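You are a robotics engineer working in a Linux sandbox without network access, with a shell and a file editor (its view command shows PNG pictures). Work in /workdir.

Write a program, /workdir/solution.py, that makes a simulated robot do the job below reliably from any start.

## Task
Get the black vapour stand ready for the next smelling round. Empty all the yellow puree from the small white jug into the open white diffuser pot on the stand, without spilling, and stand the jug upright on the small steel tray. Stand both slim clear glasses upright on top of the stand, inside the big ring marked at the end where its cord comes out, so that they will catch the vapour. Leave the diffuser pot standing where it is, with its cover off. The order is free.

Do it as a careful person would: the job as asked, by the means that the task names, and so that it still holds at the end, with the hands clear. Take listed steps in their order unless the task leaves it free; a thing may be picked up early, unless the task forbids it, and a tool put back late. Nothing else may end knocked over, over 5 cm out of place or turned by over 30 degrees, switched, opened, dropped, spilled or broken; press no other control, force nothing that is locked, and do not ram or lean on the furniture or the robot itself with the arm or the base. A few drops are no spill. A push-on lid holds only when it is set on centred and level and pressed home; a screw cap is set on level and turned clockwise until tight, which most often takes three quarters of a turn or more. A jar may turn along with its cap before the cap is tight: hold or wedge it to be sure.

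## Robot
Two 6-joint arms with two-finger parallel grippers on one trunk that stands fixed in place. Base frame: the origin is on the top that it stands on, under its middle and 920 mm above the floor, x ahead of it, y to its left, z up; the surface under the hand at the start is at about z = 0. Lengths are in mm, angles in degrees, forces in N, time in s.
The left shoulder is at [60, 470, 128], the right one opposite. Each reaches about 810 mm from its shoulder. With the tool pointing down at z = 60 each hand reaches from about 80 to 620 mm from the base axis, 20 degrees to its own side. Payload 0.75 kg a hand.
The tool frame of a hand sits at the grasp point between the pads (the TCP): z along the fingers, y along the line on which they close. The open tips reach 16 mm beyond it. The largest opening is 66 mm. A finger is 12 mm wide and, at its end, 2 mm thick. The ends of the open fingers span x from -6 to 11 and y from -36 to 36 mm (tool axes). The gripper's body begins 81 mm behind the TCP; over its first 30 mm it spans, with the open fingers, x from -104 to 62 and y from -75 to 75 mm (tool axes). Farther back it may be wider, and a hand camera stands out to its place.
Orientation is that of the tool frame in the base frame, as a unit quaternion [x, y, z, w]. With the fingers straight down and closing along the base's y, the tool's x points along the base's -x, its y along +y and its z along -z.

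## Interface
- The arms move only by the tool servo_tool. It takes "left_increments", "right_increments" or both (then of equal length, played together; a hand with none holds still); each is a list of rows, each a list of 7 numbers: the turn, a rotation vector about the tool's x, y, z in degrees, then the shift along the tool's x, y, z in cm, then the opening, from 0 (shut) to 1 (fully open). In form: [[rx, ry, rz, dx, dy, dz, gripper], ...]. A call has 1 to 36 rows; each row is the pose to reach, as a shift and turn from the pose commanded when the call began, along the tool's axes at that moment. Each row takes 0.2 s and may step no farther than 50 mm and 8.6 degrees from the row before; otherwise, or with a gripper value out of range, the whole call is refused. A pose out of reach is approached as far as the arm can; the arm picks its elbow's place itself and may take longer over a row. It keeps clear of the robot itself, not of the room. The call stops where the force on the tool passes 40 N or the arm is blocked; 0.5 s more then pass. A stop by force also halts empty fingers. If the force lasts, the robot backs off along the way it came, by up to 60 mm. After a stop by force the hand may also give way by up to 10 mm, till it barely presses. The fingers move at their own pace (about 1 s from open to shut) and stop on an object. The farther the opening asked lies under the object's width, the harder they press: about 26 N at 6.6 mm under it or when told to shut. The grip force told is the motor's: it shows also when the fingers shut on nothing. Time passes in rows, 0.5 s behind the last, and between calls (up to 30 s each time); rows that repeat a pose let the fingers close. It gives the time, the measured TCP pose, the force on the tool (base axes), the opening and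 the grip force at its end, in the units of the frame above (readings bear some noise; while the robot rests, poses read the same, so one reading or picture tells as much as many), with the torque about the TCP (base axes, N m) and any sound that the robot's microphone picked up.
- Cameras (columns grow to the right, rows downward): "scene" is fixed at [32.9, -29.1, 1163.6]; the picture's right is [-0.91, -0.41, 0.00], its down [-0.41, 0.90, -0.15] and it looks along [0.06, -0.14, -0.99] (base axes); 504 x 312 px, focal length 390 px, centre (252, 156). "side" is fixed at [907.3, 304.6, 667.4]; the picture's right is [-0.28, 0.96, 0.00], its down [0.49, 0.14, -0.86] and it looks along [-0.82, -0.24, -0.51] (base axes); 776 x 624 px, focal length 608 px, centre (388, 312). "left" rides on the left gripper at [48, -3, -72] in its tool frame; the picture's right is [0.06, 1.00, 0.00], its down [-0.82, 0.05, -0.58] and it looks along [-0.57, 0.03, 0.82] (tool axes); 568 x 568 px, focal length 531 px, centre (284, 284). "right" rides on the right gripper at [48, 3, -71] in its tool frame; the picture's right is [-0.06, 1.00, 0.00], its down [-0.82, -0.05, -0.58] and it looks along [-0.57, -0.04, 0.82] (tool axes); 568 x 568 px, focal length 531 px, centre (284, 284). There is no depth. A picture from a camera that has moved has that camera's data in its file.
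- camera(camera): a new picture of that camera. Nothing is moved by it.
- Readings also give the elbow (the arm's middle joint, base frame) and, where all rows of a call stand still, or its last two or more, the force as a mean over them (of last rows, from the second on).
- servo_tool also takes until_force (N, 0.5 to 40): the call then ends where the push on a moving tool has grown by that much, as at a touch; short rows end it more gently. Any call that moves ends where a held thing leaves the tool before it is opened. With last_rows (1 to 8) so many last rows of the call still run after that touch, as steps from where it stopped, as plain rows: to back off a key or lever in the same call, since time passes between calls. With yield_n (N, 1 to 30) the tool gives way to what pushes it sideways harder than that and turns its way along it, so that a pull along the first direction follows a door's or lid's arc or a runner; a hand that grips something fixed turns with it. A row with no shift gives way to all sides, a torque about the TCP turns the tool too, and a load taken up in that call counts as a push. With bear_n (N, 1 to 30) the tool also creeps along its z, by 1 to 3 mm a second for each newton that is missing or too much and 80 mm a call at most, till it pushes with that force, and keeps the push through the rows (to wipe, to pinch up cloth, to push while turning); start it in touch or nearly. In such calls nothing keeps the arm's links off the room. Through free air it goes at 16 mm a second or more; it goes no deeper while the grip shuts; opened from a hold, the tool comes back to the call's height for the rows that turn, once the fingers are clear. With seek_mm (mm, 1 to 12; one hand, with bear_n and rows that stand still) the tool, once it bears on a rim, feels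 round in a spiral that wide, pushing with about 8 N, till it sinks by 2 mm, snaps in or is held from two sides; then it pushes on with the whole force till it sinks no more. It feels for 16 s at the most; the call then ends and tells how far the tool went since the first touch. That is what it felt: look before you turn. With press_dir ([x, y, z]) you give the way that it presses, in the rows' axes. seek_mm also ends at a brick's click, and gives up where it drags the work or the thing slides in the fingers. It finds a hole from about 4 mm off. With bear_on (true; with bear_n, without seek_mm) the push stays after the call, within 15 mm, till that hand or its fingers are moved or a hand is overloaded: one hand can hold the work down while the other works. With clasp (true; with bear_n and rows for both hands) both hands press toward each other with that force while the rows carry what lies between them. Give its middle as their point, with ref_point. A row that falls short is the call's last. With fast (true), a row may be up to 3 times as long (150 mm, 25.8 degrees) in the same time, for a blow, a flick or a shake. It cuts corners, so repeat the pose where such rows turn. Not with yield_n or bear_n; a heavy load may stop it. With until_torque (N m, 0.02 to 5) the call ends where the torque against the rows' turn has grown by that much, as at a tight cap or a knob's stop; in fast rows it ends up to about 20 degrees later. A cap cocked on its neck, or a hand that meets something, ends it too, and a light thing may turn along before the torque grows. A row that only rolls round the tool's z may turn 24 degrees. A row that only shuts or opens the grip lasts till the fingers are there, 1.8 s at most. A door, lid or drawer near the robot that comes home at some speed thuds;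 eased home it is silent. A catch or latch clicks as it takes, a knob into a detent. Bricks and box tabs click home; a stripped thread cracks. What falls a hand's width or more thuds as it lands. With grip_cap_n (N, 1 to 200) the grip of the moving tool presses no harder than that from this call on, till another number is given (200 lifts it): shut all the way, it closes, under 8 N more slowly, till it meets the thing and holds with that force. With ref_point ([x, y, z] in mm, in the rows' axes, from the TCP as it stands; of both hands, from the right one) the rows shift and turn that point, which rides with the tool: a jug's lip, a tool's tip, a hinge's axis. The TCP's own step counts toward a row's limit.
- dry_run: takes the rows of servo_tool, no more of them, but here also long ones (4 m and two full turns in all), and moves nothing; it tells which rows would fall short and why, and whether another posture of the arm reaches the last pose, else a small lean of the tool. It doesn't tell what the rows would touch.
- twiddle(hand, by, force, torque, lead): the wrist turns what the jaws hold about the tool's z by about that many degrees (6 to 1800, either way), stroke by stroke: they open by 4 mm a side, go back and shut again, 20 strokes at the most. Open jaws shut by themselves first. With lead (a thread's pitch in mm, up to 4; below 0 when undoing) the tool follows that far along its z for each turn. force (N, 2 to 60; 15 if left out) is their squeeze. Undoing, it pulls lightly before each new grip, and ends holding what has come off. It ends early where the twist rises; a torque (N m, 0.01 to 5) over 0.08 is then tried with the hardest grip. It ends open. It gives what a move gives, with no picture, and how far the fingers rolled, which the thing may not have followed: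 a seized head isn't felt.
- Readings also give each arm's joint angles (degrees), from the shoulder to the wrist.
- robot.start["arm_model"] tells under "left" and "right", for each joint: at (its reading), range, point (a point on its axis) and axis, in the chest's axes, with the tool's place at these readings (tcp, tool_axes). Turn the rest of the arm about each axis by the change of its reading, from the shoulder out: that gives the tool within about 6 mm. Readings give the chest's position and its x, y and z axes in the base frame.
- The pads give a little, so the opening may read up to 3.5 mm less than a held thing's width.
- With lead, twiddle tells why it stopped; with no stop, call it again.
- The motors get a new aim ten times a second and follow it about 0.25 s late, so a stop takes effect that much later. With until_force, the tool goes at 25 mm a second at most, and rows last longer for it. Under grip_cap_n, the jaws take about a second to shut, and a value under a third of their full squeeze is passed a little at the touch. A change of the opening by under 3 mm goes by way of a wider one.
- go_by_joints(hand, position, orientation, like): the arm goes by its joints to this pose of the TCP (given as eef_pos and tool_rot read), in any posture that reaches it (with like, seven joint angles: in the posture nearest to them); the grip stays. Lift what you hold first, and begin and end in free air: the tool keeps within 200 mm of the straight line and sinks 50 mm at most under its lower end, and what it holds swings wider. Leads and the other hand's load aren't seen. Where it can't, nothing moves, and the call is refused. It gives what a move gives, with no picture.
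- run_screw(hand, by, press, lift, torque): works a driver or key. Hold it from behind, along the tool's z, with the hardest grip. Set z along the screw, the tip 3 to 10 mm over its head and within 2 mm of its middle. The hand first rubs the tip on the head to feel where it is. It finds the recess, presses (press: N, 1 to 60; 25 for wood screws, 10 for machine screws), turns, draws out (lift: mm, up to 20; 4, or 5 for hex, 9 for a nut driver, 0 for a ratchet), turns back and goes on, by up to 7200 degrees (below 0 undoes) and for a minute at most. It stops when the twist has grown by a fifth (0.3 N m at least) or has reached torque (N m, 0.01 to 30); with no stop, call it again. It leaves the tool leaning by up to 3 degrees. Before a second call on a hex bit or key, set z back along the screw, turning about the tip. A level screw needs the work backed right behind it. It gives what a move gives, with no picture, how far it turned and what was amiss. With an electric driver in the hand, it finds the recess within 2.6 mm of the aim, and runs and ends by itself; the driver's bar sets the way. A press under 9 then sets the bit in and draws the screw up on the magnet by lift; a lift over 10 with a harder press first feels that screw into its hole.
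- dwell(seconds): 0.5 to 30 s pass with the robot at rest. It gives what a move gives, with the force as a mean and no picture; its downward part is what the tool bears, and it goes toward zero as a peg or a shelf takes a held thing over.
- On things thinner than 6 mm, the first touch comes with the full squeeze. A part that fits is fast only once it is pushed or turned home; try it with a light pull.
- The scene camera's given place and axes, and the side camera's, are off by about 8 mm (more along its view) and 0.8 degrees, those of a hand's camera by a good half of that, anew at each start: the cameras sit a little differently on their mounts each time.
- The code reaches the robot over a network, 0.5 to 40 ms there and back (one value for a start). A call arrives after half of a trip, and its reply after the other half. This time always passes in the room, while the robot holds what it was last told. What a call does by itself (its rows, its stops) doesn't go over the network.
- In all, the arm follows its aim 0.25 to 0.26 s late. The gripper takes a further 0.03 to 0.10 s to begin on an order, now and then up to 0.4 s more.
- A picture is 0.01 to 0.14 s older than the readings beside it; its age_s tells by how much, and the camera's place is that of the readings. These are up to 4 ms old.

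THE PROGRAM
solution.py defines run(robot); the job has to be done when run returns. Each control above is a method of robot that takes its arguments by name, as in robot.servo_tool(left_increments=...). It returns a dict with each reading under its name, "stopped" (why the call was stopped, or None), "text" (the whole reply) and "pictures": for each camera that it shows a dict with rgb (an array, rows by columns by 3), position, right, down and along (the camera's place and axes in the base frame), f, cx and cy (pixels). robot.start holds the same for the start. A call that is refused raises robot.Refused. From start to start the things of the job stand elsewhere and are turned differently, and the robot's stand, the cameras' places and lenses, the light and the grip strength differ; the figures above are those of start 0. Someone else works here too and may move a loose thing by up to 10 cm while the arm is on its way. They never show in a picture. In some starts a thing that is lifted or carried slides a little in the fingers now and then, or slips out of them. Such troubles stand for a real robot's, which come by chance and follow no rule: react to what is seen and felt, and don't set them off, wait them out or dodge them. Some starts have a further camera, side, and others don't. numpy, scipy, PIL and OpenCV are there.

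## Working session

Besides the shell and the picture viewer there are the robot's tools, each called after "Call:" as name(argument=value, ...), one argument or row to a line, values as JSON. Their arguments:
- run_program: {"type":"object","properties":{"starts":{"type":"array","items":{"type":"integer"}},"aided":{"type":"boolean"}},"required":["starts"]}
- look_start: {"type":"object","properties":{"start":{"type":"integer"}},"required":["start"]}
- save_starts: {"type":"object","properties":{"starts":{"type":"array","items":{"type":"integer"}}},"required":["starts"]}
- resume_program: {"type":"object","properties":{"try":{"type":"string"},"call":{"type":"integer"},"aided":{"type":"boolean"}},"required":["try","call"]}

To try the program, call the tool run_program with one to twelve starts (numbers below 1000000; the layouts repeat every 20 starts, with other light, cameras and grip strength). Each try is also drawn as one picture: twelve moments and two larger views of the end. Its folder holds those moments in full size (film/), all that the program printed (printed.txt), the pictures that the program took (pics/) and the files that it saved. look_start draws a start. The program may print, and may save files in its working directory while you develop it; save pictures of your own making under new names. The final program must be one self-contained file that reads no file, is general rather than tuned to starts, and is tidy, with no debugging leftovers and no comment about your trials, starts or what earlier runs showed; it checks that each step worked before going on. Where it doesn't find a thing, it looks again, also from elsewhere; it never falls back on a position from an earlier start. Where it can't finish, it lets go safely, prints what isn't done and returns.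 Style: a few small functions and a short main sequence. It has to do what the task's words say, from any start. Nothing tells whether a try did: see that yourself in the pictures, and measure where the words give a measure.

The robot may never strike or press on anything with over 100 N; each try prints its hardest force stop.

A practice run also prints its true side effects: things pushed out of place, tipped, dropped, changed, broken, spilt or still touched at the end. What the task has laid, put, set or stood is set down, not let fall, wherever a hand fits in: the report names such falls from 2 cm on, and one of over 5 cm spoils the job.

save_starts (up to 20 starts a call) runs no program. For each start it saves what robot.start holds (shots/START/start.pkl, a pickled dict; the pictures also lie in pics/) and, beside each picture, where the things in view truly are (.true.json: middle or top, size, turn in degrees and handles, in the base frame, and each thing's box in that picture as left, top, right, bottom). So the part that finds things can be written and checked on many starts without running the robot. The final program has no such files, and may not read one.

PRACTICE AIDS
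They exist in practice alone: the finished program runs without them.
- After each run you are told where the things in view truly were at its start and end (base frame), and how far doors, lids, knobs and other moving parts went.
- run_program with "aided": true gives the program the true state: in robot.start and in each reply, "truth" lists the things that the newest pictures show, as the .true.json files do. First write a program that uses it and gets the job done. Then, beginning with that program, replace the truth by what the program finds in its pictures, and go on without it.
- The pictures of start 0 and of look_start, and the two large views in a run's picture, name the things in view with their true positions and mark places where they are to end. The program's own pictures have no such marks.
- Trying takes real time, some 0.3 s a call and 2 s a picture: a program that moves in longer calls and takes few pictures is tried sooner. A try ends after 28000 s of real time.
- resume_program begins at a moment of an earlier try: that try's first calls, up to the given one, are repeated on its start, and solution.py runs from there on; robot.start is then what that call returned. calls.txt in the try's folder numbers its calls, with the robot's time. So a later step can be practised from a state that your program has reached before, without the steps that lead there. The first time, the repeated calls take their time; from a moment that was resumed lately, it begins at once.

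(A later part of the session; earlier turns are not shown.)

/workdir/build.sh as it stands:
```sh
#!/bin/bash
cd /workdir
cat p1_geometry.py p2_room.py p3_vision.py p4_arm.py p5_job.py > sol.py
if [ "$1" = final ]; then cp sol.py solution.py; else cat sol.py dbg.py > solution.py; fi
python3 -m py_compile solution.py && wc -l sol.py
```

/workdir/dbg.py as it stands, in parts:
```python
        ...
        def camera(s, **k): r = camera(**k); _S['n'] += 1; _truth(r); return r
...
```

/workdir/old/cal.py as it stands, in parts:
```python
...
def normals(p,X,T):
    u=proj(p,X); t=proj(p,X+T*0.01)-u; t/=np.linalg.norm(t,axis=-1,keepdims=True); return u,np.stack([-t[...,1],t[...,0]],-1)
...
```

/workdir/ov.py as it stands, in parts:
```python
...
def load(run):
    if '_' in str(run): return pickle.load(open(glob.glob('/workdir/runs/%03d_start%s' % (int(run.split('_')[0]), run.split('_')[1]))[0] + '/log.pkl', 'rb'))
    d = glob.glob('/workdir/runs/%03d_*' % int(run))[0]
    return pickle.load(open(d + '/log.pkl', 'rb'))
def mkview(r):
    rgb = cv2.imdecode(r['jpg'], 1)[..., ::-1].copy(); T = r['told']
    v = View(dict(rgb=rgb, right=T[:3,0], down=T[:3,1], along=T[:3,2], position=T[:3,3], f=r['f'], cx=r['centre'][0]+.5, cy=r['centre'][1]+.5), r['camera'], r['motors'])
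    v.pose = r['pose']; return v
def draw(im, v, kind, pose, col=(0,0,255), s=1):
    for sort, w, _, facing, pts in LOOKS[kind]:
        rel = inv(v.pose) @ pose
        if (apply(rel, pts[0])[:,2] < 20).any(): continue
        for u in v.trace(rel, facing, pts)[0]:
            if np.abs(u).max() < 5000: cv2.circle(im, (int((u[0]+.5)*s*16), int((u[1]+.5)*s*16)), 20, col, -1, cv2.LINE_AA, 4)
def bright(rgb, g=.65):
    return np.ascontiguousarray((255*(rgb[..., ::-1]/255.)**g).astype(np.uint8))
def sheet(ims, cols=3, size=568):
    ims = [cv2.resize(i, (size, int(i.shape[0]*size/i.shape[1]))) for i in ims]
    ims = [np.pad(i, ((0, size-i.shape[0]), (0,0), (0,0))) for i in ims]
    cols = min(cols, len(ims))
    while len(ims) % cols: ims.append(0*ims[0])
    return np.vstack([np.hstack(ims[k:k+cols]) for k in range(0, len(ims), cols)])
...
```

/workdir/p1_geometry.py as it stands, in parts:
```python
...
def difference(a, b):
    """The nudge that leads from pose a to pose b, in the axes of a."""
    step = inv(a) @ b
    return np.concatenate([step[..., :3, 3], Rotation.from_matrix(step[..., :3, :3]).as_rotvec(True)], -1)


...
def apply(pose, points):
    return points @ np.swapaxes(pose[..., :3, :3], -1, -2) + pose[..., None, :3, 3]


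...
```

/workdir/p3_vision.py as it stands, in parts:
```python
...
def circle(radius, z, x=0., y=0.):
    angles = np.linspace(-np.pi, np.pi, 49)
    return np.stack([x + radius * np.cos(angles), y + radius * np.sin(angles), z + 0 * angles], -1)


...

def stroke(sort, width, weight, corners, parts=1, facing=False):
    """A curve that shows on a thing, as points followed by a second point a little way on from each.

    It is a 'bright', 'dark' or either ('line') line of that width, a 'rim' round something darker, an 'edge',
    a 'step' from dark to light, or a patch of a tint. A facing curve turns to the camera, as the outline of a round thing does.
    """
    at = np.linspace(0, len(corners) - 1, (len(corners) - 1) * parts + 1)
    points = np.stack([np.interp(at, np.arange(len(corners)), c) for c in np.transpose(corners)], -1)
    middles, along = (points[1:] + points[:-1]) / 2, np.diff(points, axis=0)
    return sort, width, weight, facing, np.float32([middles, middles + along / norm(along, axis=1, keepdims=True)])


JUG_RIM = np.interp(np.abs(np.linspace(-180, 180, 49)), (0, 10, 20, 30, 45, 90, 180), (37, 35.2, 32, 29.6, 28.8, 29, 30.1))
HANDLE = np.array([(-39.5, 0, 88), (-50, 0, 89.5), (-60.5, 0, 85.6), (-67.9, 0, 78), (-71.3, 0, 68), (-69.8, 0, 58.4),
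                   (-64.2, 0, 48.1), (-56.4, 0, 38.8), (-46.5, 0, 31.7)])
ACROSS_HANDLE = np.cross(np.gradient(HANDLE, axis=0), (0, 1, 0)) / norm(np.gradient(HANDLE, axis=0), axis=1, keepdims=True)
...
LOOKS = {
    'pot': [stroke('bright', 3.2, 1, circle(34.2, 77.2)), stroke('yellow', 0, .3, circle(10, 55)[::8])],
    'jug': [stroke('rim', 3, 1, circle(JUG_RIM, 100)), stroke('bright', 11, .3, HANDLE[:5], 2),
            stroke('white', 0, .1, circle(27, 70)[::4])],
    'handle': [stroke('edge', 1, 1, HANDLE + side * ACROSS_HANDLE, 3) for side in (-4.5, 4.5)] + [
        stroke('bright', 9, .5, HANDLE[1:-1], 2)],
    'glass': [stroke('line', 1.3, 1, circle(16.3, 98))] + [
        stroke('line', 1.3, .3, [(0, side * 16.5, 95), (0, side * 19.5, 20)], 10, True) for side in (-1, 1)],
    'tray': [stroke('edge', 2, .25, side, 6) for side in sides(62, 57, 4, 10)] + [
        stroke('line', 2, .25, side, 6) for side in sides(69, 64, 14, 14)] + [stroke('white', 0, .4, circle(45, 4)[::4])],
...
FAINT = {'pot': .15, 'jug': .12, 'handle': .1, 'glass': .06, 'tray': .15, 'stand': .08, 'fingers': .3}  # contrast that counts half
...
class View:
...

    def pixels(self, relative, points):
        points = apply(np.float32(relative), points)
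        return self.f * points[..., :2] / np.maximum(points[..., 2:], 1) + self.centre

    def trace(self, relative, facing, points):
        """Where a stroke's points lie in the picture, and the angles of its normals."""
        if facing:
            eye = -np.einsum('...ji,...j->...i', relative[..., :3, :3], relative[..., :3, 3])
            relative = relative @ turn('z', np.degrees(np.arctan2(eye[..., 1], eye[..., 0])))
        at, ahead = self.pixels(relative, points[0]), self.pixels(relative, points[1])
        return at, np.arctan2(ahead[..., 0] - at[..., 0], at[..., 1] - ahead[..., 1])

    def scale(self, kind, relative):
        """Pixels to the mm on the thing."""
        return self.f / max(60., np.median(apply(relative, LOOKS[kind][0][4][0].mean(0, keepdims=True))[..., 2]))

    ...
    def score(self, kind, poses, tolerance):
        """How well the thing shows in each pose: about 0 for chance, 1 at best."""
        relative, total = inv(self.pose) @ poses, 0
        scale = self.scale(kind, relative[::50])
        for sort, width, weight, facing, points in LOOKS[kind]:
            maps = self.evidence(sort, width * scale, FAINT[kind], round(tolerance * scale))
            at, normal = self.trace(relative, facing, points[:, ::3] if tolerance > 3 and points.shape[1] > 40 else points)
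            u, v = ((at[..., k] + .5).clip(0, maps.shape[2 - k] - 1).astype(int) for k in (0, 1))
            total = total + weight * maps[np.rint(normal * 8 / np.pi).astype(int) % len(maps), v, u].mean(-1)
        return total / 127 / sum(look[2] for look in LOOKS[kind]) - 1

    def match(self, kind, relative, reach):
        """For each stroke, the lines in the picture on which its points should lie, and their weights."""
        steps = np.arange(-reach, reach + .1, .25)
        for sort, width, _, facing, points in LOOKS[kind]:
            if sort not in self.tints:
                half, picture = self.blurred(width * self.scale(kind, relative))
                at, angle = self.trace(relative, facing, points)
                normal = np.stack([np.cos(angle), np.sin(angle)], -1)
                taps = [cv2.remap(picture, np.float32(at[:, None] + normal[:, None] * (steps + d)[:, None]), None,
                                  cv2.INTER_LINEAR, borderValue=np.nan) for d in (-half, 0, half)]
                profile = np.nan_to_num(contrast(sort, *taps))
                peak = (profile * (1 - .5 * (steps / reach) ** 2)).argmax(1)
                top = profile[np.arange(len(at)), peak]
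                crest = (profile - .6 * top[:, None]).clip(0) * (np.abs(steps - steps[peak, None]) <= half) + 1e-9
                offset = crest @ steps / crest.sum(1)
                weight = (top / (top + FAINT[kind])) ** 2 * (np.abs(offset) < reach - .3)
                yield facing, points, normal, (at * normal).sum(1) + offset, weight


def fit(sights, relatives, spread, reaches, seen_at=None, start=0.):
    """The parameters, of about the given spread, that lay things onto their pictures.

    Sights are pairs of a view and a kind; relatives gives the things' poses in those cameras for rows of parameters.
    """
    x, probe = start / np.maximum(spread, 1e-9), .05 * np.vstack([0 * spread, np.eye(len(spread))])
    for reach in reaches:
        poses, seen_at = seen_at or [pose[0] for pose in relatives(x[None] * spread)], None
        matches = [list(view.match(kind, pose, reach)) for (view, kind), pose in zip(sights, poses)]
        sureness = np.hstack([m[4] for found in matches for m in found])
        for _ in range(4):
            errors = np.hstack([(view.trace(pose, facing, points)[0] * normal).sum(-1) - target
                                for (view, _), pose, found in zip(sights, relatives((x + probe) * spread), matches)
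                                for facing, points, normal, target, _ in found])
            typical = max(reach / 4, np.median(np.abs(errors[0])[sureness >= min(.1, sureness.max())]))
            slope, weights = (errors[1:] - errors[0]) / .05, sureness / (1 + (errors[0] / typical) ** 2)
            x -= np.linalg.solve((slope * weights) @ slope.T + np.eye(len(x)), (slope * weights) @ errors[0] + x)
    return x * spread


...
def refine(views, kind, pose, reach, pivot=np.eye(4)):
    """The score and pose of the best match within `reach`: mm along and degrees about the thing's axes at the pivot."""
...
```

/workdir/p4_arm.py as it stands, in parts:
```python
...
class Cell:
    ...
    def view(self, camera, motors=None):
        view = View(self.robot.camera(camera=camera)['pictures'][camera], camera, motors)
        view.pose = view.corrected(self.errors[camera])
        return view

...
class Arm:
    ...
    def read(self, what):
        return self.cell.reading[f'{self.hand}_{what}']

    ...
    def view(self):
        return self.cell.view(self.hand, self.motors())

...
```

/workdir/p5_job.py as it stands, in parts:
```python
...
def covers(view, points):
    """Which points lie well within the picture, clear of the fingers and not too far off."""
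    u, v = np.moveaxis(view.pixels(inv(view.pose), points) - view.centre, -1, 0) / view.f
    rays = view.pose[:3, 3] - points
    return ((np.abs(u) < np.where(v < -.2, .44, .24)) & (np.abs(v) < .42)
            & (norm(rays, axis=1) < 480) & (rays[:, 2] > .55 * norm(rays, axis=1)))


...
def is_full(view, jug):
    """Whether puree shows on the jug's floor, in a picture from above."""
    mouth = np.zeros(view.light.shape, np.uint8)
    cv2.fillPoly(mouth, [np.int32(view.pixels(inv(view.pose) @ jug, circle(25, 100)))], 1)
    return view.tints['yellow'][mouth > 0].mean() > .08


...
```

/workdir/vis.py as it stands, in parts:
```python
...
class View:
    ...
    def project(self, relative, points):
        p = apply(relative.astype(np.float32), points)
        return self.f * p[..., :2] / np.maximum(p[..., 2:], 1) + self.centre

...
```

View /workdir/v/ov.png

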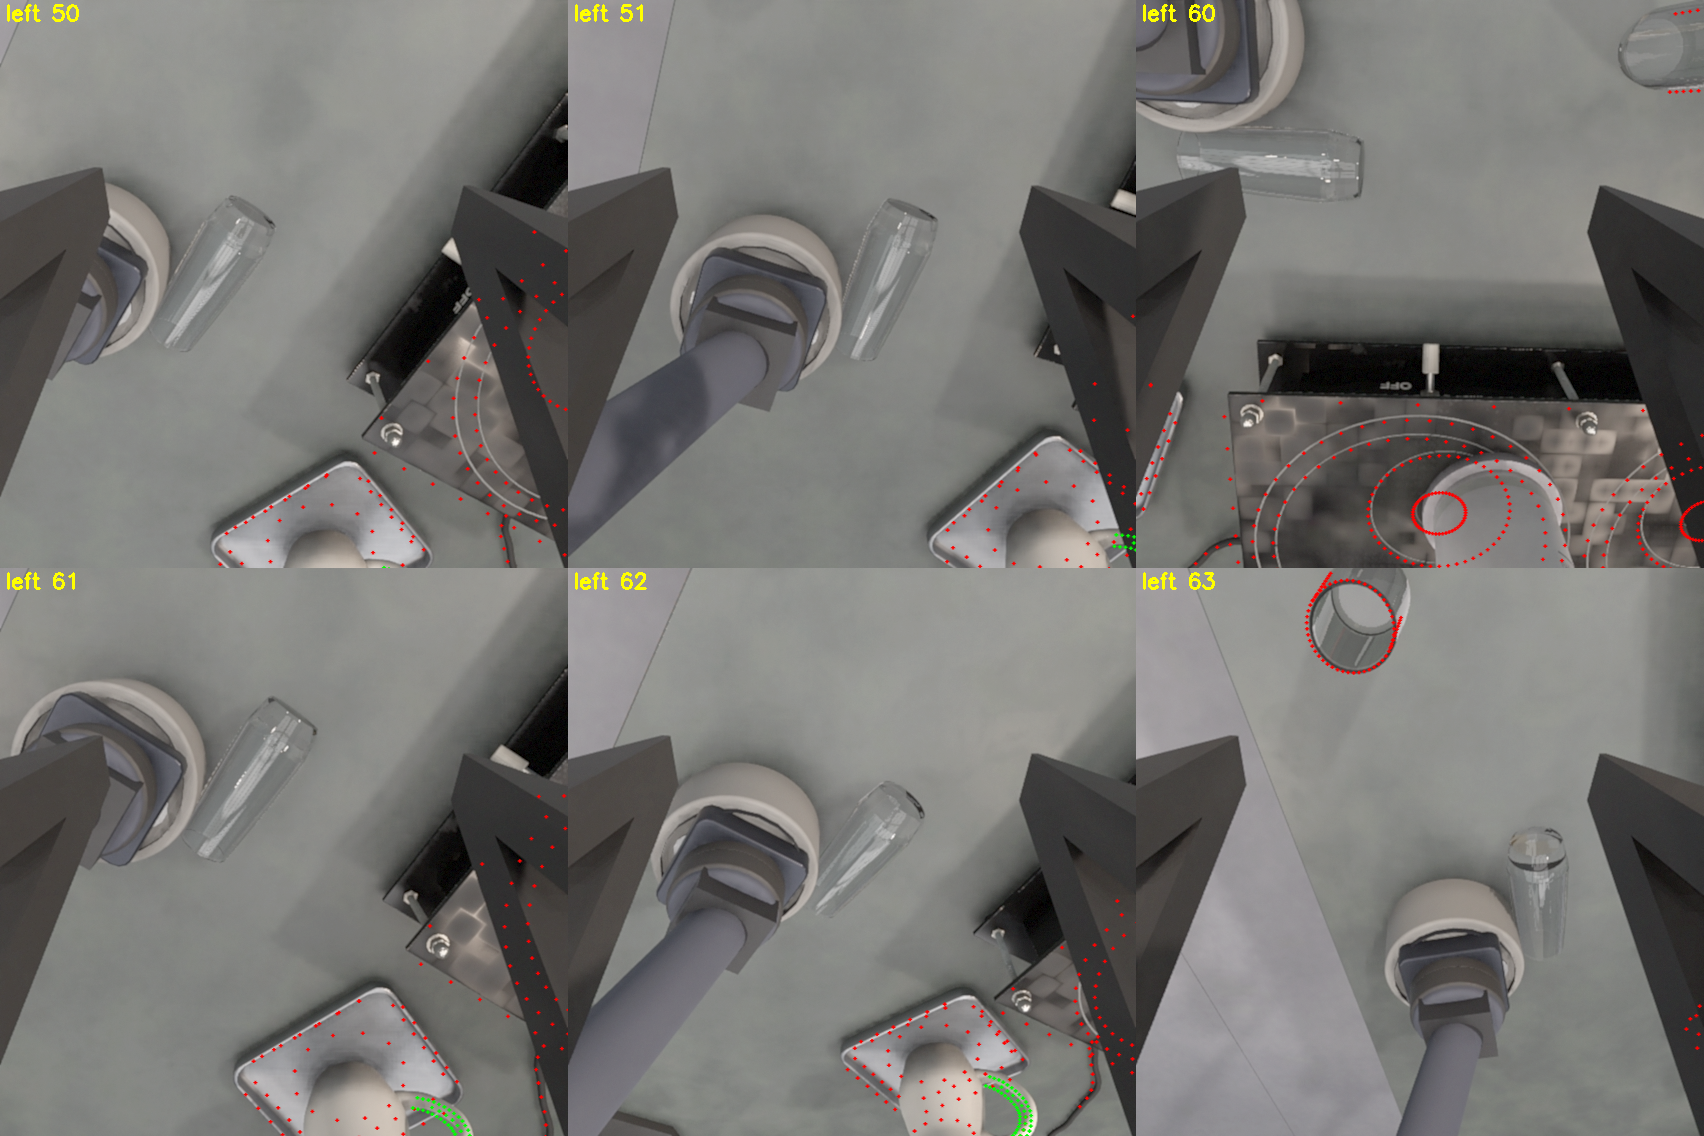

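```bash
cd /workdir && python3 ov.py 10_25 21 22 23 28 33
```

```text
(no output)
```

View /workdir/v/ov.png

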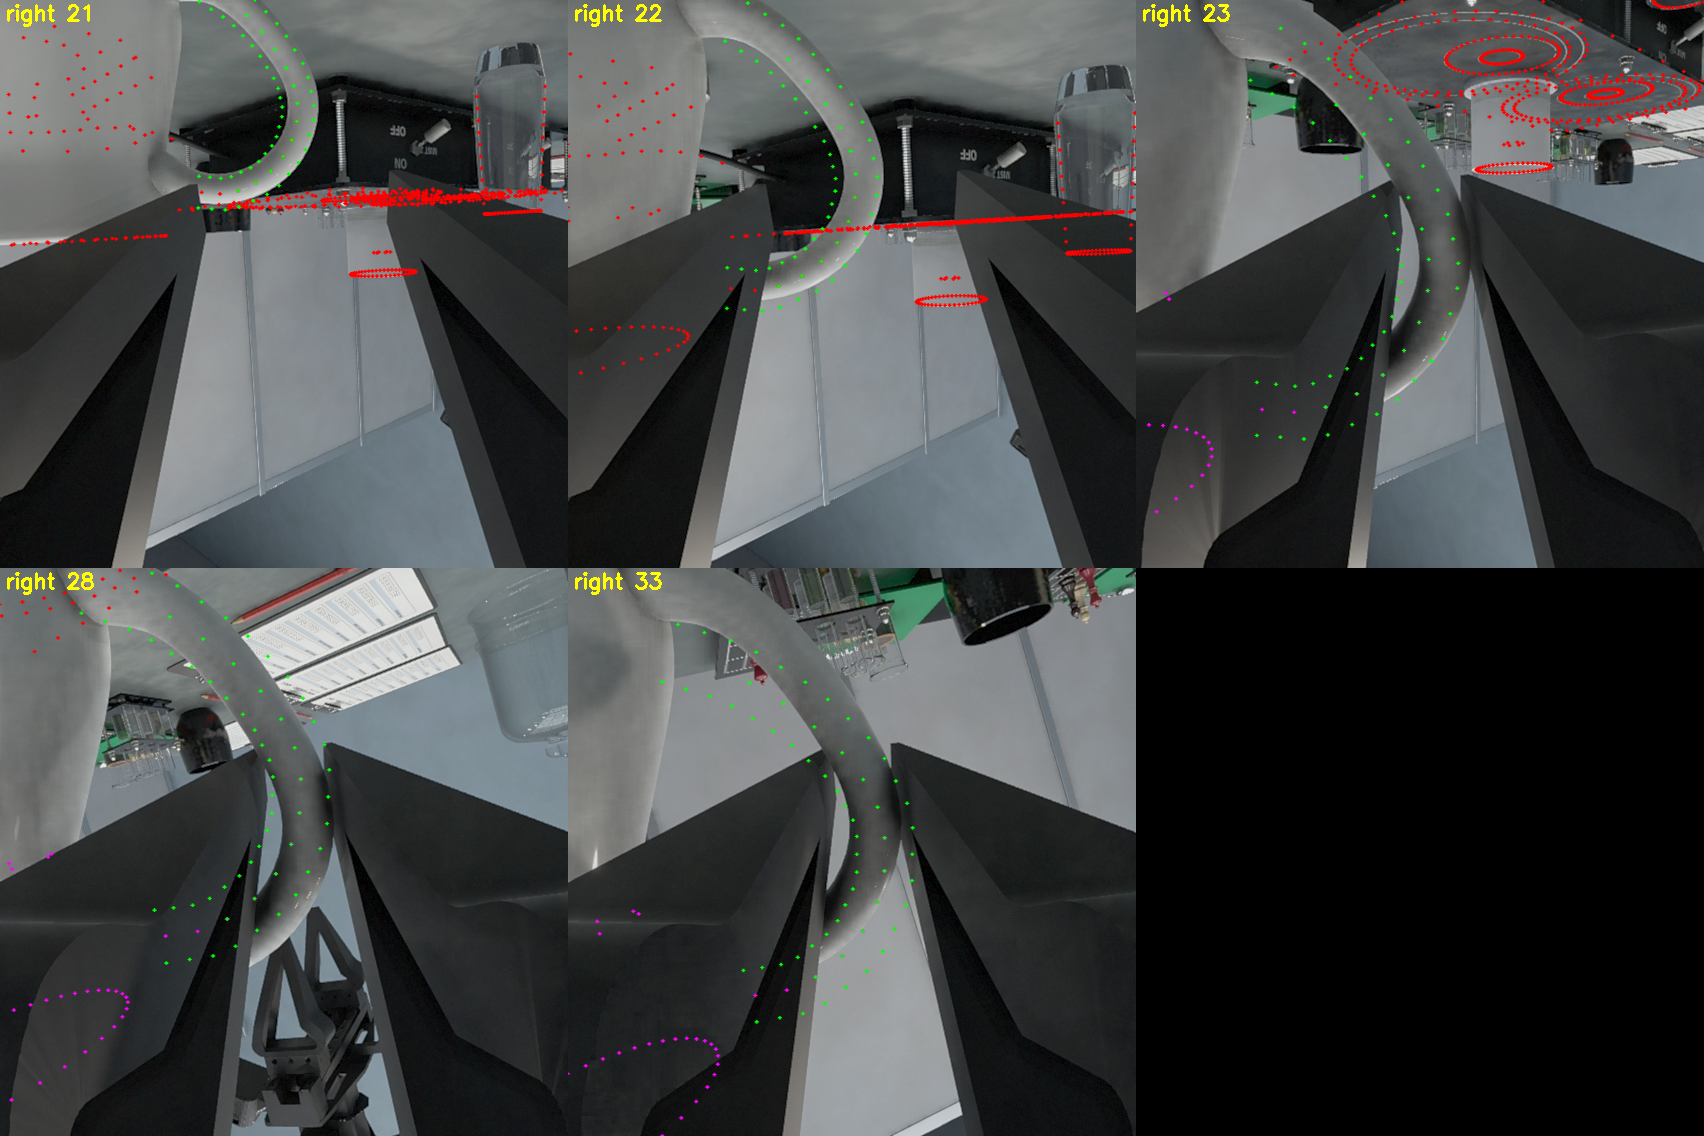

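```bash
cd /workdir && cat hfit.py | head -50; for r in 008_start1 009_start2 009_start3 009_start4 009_start5 010_start22 010_start24 010_start25 010_start6 010_start8; do echo $r; grep -E "TRUTH milk|refine .*(handle|jug).*\(-[67]|> put|> pour|> lift" runs/$r/printed.txt | sed -E 's/ +/ /g' | cut -c1-150 | awk '/> lift/{n++} n==1||n==2' | head -14; done 2>&1 | head -150
```

```text
from ov import *
from scipy.optimize import least_squares
from scipy.interpolate import CubicSpline
np.set_printoptions(precision=1, suppress=True, linewidth=200)
groups = [('8_1',[17]),('9_3',[22,23]),('9_3',[20]),('9_4',[13,14]),('9_2',[14]),('9_2',[16]),('9_4',[16])]
G=[]
for run, ns in groups:
    L=load(run); vs=[mkview(L['views'][n]) for n in ns]; P=L['views'][ns[0]]['things']['jug']
    s,P=refine(vs,'handle',P,16,8); G.append([vs,P]); print(run,ns,round(s,2))
H0=HANDLE.copy(); t=np.arange(len(H0)); sp=CubicSpline(t,H0); tt=np.linspace(0.3,8,47)
C=sp(tt); D=sp(tt,1); D/=norm(D,axis=1,keepdims=True); N=np.cross(D,(0,1,0))
def curves(x):
    off=CubicSpline(t,x[:9])(tt); r=x[9]
    return [C+(off+s*r)[:,None]*N for s in(-1,1)]
x=np.r_[np.zeros(9),4.3,np.zeros(4*len(G))]
def pose(x,g): p=x[10+4*g:14+4*g]; return G[g][1]@shift(*p[:3])@shift(-71,0,65)@turn('y',p[3])@shift(71,0,-65)
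for reach in (12,8,5,4):
    obs=[]
    for g,(vs,P) in enumerate(G):
        for v in vs:
            rel=inv(v.pose)@pose(x,g); L=cv2.GaussianBlur(v.light,(0,0),1.2)
            for k,c in enumerate(curves(x)):
                at=v.pixels(rel,c); d=v.pixels(rel,c+D)-at; d/=norm(d,axis=1,keepdims=True); n=np.c_[-d[:,1],d[:,0]]
                st=np.arange(-reach,reach+.1,.25)
                f=lambda o: cv2.remap(L,np.float32(at[:,None]+n[:,None]*(st+o)[:,None]),None,cv2.INTER_LINEAR,borderValue=np.nan)
                pr=np.nan_to_num(np.abs(f(1.5)-f(-1.5))); pk=pr.argmax(1); top=pr.max(1)
                fingers=np.nan_to_num(np.minimum(f(4),f(-4))[np.arange(len(pk)),pk])
                w=(top>.08)*(np.abs(st[pk])<reach-.5)
                obs.append((g,v,k,n,(at*n).sum(1)+st[pk],w))
    def res(x):
        cs=curves(x); r=[((v.pixels(inv(v.pose)@pose(x,g),cs[k])*n).sum(1)-tg)*w for g,v,k,n,tg,w in obs]
        return np.r_[np.concatenate(r),x[:9]/3,np.diff(x[:9],2)/1.5,x[10:]/np.tile([6,10,3,1],len(G)),(x[4]-0)*3]
    x=least_squares(res,x,loss='cauchy',f_scale=1.).x
    print(reach,x[:10],np.median(np.abs(res(x))))
for g in range(len(G)): print(groups[g],difference(load(groups[g][0])['views'][groups[g][1][0]]['things']['jug'],pose(x,g)))
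D9=sp(t,1); D9/=norm(D9,axis=1,keepdims=True); print((H0+x[:9,None]*np.cross(D9,(0,1,0))).round(1).tolist())
ims=[]
for g,(vs,P) in enumerate(G):
    for v in vs:
        im=bright(v.rgb)
        for c in curves(x):
            for u in v.pixels(inv(v.pose)@pose(x,g),c): cv2.circle(im,(int(u[0]*16+8),int(u[1]*16+8)),18,(0,0,255),-1,cv2.LINE_AA,4)
        ims.append(im)
cv2.imwrite('v/ov.png',sheet(ims,3,480))
008_start1
 158 248 #94 > lift right
 162 253 #97 TRUTH milk jug (-7.0, -172.0, 199.0) -92.0 7
 162 254 #97 > pour right
 162 255 #98 TRUTH milk jug (-7.0, -172.0, 199.0) -91.0 7
 165 260 #101 TRUTH milk jug (194.0, -81.0, 212.0) -140.0 6
 194 312 #117 TRUTH milk jug (200.0, -87.0, 241.0) -141.0 2
 205 343 #127 TRUTH milk jug (189.0, -319.0, 214.0) 99.0 4
009_start2
 218 265 #147 > lift left
 222 269 #149 > put left arr666 arr666
 272 323 #197 > lift left
 276 328 #199 > put left arr324 arr324
009_start3
 207 267 #119 > lift right
 211 272 #122 TRUTH milk jug (-5.0, -175.0, 193.0) 165.0 10
 211 273 #122 > pour right
 211 273 #123 TRUTH milk jug (-5.0, -175.0, 194.0) 165.0 10
 219 284 #131 TRUTH milk jug (157.0, -5.0, 216.0) -178.0 9
 242 318 #142 TRUTH milk jug (162.0, 1.0, 215.0) -178.0 5
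 242 321 #143 > put right arr36
 248 327 #147 TRUTH milk jug (232.0, -199.0, 205.0) 172.0 6
 268 350 #165 TRUTH milk jug (230.0, -210.0, 54.0) 167.0 0
 292 379 #187 TRUTH milk jug (231.0, -209.0, 54.0) 166.0 0
 314 404 #205 > lift left
 318 409 #207 > put left arr864 arr864
009_start4
 256 307 #175 > lift left
 260 311 #177 > put left arr972 arr972
 299 358 #217 > lift left
 303 362 #219 > put left arr558 arr558
009_start5
 215 264 #139 > lift left
 219 268 #141 > put left arr936 arr936
 255 306 #175 > lift left
 259 311 #177 > put left arr558 arr558
010_start22
 143 245 #99 > lift right
 147 250 #102 TRUTH milk jug (47.0, -180.0, 198.0) -89.0 9
 147 252 #104 refine [right@22] handle (43.4 -162.0 149.0 y91 t2.5) [3 0 12] (-71.0 -1.4 67.1 y0 t0.0) -> [0.36 (43.4 -149.9 154.0 y90 t9.3)]
 147 253 #104 refine [scene@23 side@24] jug (43.4 -149.9 154.0 y90 t9.3) [4 6 0] (-71.0 -1.4 67.1 y0 t0.0) -> [0.12 (55.3 -152.3 153.3 y77 t9.3)]
 147 253 #104 > pour right
 147 254 #105 TRUTH milk jug (47.0, -180.0, 199.0) -89.0 9
 154 263 #111 TRUTH milk jug (213.0, 74.0, 210.0) 180.0 19
 154 265 #113 refine [right@27] handle (235.5 78.3 162.4 y0 t0.8) [3 0 12] (-69.1 -1.4 76.9 y0 t0.0) -> [0.26 (238.6 78.3 162.3 y0 t2.3)]
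 154 266 #113 refine [scene@28 side@29] jug (238.6 78.3 162.3 y0 t2.3) [4 6 0] (-69.1 -1.4 76.9 y0 t0.0) -> [0.13 (238.6 77.3 162.4 y-6 t2.3)]
 179 307 #128 TRUTH milk jug (214.0, 80.0, 218.0) 179.0 23
 179 309 #129 > put right arr36
 184 316 #134 TRUTH milk jug (233.0, -130.0, 200.0) -171.0 23
 184 317 #135 TRUTH milk jug (233.0, -131.0, 201.0) -171.0 23
 184 318 #136 TRUTH milk jug (233.0, -131.0, 201.0) -171.0 24
010_start24
 240 359 #177 > lift right
 244 365 #180 TRUTH milk jug (50.0, -114.0, 186.0) 161.0 10
 244 367 #182 refine [right@39] handle (70.7 -123.6 148.9 y-18 t2.4) [3 0 12] (-71.0 -1.9 66.3 y0 t0.0) -> [0.30 (61.4 -121.1 134.7 y-18 t7.3)]
 244 368 #182 refine [scene@40 side@41] jug (61.4 -121.1 134.7 y-18 t7.3) [4 6 0] (-71.0 -1.9 66.3 y0 t0.0) -> [0.43 (63.8 -117.5 134.4 y-19 t7.3)]
 244 368 #182 > pour right
 250 378 #189 TRUTH milk jug (271.0, 49.0, 206.0) 144.0 7
 250 379 #190 TRUTH milk jug (271.0, 50.0, 205.0) 144.0 7
 250 380 #191 refine [right@44] handle (293.3 42.3 156.2 y-31 t1.7) [3 0 12] (-73.6 -7.5 70.1 y0 t0.0) -> [0.29 (283.5 47.9 150.4 y-31 t8.2)]
 250 381 #191 refine [scene@45 side@46] jug (283.5 47.9 150.4 y-31 t8.2) [4 6 0] (-73.6 -7.5 70.1 y0 t0.0) -> [0.37 (276.8 47.1 151.3 y-35 t8.2)]
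 282 445 #212 TRUTH milk jug (278.0, 43.0, 233.0) 142.0 12
 282 448 #213 > put right arr36
 286 455 #216 TRUTH milk jug (240.0, -151.0, 206.0) 141.0 14
 286 456 #217 TRUTH milk jug (240.0, -151.0, 206.0) 142.0 14
 286 457 #218 refine [right@49] handle (256.7 -149.7 152.0 y-31 t2.1) [3 0 12] (-66.5 -7.4 66.2 y0 t0.0) -> [0.28 (265.5 -154.8 156.1 y-31 t6.1)]
010_start25
 124 206 #83 > lift right
 128 212 #86 TRUTH milk jug (91.0, -234.0, 202.0) 135.0 5
 128 214 #88 TRUTH milk jug (91.0, -234.0, 202.0) 135.0 4
 128 214 #88 refine [right@23] handle (110.0 -249.7 154.8 y-44 t2.6) [3 0 12] (-71.0 -1.8 68.4 y0 t0.0) -> [0.35 (118.9 -258.2 160.6 y-44 t15.4)]
 128 215 #88 refine [scene@24 side@25] jug (118.9 -258.2 160.6 y-44 t15.4) [4 6 0] (-71.0 -1.8 68.4 y0 t0.0) -> [0.09 (117.0 -267.5 162.2 y-49 t15.4)]
 128 215 #88 > pour right
 128 216 #89 TRUTH milk jug (91.0, -234.0, 203.0) 134.0 5
 137 228 #97 TRUTH milk jug (212.0, 181.0, 203.0) 159.0 20
 137 228 #98 TRUTH milk jug (212.0, 181.0, 202.0) 159.0 20
 137 230 #99 refine [right@28] handle (233.8 171.8 153.3 y-20 t2.3) [3 0 12] (-67.2 -1.8 80.3 y0 t0.0) -> [0.30 (235.7 171.6 165.4 y-20 t3.0)]
 137 230 #99 refine [scene@29 side@30] jug (235.7 171.6 165.4 y-20 t3.0) [4 6 0] (-67.2 -1.8 80.3 y0 t0.0) -> [0.07 (239.0 188.8 164.6 y-1 t3.0)]
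 171 298 #124 TRUTH milk jug (213.0, 183.0, 204.0) 160.0 23
 171 300 #125 > put right arr36
 177 308 #130 TRUTH milk jug (249.0, -197.0, 194.0) 109.0 21
010_start6
 230 332 #164 > lift right
 234 338 #167 TRUTH milk jug (128.0, -269.0, 196.0) -105.0 12
 234 339 #168 TRUTH milk jug (128.0, -269.0, 197.0) -105.0 12
 234 341 #169 refine [right@37] handle (134.6 -248.7 157.7 y83 t0.8) [3 0 12] (-71.0 0.1 67.4 y0 t0.0) -> [0.26 (133.8 -254.9 146.9 y84 t4.8)]
 234 341 #169 refine [scene@38 side@39] jug (133.8 -254.9 146.9 y84 t4.8) [4 6 0] (-71.0 0.1 67.4 y0 t0.0) -> [0.33 (132.5 -249.5 146.5 y78 t4.8)]
 234 341 #169 > pour right
 240 352 #175 TRUTH milk jug (199.0, -71.0, 205.0) -176.0 11
 240 353 #176 TRUTH milk jug (200.0, -71.0, 205.0) -176.0 11
 240 355 #177 refine [right@42] handle (225.4 -61.4 156.8 y10 t2.0) [3 0 12] (-75.1 -9.3 73.2 y0 t0.0) -> [0.37 (217.2 -62.9 153.6 y10 t3.9)]
 240 356 #177 refine [scene@43 side@44] jug (217.2 -62.9 153.6 y10 t3.9) [4 6 0] (-75.1 -9.3 73.2 y0 t0.0) -> [0.47 (219.3 -66.5 153.6 y5 t3.9)]
 266 404 #192 TRUTH milk jug (211.0, -60.0, 228.0) -172.0 12
 266 406 #193 > put right arr36
 271 414 #197 TRUTH milk jug (243.0, -273.0, 211.0) -172.0 12
 271 414 #198 TRUTH milk jug (242.0, -274.0, 211.0) -172.0 12
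010_start8
 145 247 #97 > lift right
 149 253 #100 TRUTH milk jug (79.0, -178.0, 191.0) -132.0 15
 149 254 #101 TRUTH milk jug (79.0, -179.0, 191.0) -132.0 15
 149 256 #102 refine [right@22] handle (96.3 -162.7 150.4 y45 t1.1) [3 0 12] (-71.0 -1.8 67.7 y0 t0.0) -> [0.30 (94.5 -164.6 139.5 y45 t3.8)]
 149 256 #102 refine [scene@23 side@24] jug (94.5 -164.6 139.5 y45 t3.8) [4 6 0] (-71.0 -1.8 67.7 y0 t0.0) -> [0.44 (88.6 -155.9 139.3 y50 t3.8)]
 149 256 #102 > pour right
 149 258 #103 TRUTH milk jug (79.0, -179.0, 192.0) -132.0 15
 158 271 #112 TRUTH milk jug (165.0, 166.0, 205.0) 159.0 20
 158 272 #113 TRUTH milk jug (165.0, 166.0, 206.0) 159.0 20
 158 273 #114 refine [right@27] handle (196.1 174.9 150.1 y-10 t2.6) [3 0 12] (-75.1 -5.9 75.2 y0 t0.0) -> [0.33 (185.8 176.5 144.6 y-11 t7.4)]
 158 274 #114 refine [scene@28 side@29] jug (185.8 176.5 144.6 y-11 t7.4) [4 6 0] (-75.1 -5.9 75.2 y0 t0.0) -> [0.27 (185.3 174.0 144.7 y-15 t7.4)]
 190 328 #137 TRUTH milk jug (167.0, 168.0, 228.0) 155.0 21
 190 329 #138 TRUTH milk jug (167.0, 168.0, 227.0) 155.0 21
 190 330 #138 > put right arr36
```

```bash
cd /workdir && cp p3_vision.py old/p3_v10.py && cp p5_job.py old/p5_v10.py && cp p4_arm.py old/p4_v10.py && python3 - <<'E'
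import re
s=open('p3_vision.py').read()
old=s[s.index("def stroke("):s.index("JUG_RIM =")]
new='''def stroke(sort, width, weight, corners, parts=1):
    """A curve that shows on a thing, as points followed by a second point a little way on from each.

    It is a 'bright', 'dark' or either ('line') line of that width, a 'rim' round something darker, an 'edge', a 'step'
    from dark to light, or a patch of a tint. Corners with a fourth number show that far aside, as seen by the camera.
    """
    at = np.linspace(0, len(corners) - 1, (len(corners) - 1) * parts + 1)
    points = np.stack([np.interp(at, np.arange(len(corners)), c) for c in np.transpose(corners)], -1)
    middles, along = (points[1:] + points[:-1]) / 2, np.diff(points, axis=0)
    return sort, width, weight, np.float32([middles, middles + along / norm(along, axis=1, keepdims=True)])


def outline(sort, width, weight, axis, radii, parts):
    """Both sides of a round thing."""
    return [stroke(sort, width, weight / 2, np.c_[axis, side * np.broadcast_to(radii, len(axis))], parts) for side in (-1, 1)]


def upright(*heights):
    return np.outer(heights, (0, 0, 1))


'''
s=s.replace(old,new)
s=re.sub(r"ACROSS_HANDLE = .*\n","",s)
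s=s.replace("""[stroke('edge', 1, 1, HANDLE + side * ACROSS_HANDLE, 3) for side in (-4.5, 4.5)] + [
        stroke('bright', 9, .5, HANDLE[1:-1], 2)],""","""outline('edge', 1, 2, HANDLE, 4.7, 3) + [stroke('bright', 9, .5, HANDLE[1:-1], 2)],""")
s=s.replace("""[
        stroke('line', 1.3, .3, [(0, side * 16.5, 95), (0, side * 19.5, 20)], 10, True) for side in (-1, 1)],""","""outline('line', 1.3, .6, upright(95, 20), (16.5, 19.5), 10),""")
old=s[s.index("    def trace("):s.index("    def scale(")]
new='''    def trace(self, relative, points):
        """Where a stroke's points lie in the picture, and the angles of its normals."""
        at, ahead = (apply(np.float32(relative), p[:, :3]) for p in points)
        if points.shape[2] > 3:
            aside = np.cross(at, ahead)
            aside /= norm(aside, axis=-1, keepdims=True) + 1e-9
            at, ahead = at + aside * points[0, :, 3:], ahead + aside * points[1, :, 3:]
        at, ahead = self.project(at), self.project(ahead)
        return at, np.arctan2(ahead[..., 0] - at[..., 0], at[..., 1] - ahead[..., 1])

'''
s=s.replace(old,new)
old=s[s.index("    def pixels("):s.index("    def trace(")]
s=s.replace(old,'''    def project(self, points):
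        return self.f * points[..., :2] / np.maximum(points[..., 2:], 1) + self.centre

    def pixels(self, points):
        return self.project(apply(inv(self.pose), points))

''')
s=s.replace("LOOKS[kind][0][4][0].mean(0, keepdims=True)","LOOKS[kind][0][3][0, :, :3].mean(0, keepdims=True)")
s=s.replace("weight, facing, points in","weight, points in").replace("self.trace(relative, facing, ","self.trace(relative, ").replace("_, facing, points in","_, points in")
s=s.replace("yield facing, points,","yield points,").replace("m[4] for found","m[3] for found").replace("view.trace(pose, facing, points)","view.trace(pose, points)").replace("for facing, points, normal","for points, normal")
open('p3_vision.py','w').write(s)
s=open('p5_job.py').read()
s=s.replace("view.pixels(inv(view.pose), points)","view.pixels(points)").replace("view.pixels(inv(view.pose) @ jug, circle(25, 100))","view.pixels(apply(jug, circle(25, 100)))")
open('p5_job.py','w').write(s)
s=open('ov.py').read()
s=s.replace("for sort, w, _, facing, pts in","for sort, w, _, pts in").replace("apply(rel, pts[0])","apply(rel, pts[0][:, :3])").replace("v.trace(rel, facing, pts)","v.trace(rel, pts)")
open('ov.py','w').write(s)
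E
grep -n facing p*.py; ./build.sh; cat > t10.py <<'E'
from ov import *
np.set_printoptions(precision=1, suppress=True, linewidth=200)
# jug profile from sight views
LOOKS['body']=outline('edge',1,1,upright(3,10,20,30,45,60,75,85,95),(33,36.5,38,37.5,35,32,29,28.5,30),2); FAINT['body']=.1
ims=[]
for run,ns in (('10_25',[21,22]),('10_22',[20,21]),('10_6',[35,36])):
    L=load(run)
    for n in ns:
        r=L['views'][n]; v=mkview(r); P=r['things']['jug']; s,P=refine([v],'handle',P,(12,0,9,0,0,0)); print(run,n,round(s,2),difference(r['things']['jug'],P))
        im=bright(v.rgb); draw(im,v,'body',P); draw(im,v,'handle',P,(0,255,0)); ims.append(im)
cv2.imwrite('v/ov.png',sheet(ims))
E
python3 t10.py
```

```text
1138 sol.py
10_25 21 0.67 [-1.5  0.  -0.7  0.   0.   0. ]
10_25 22 0.41 [-1.5  0.  -1.5  0.   0.   0. ]
10_22 20 0.56 [-2.1  0.  -3.7  0.   0.   0. ]
10_22 21 0.38 [-1.7  0.  -2.9  0.   0.   0. ]
10_6 35 0.53 [ 0.2 -0.   0.4  0.   0.  -0. ]
10_6 36 0.33 [ 0.7 -0.   0.1  0.   0.  -0. ]
```

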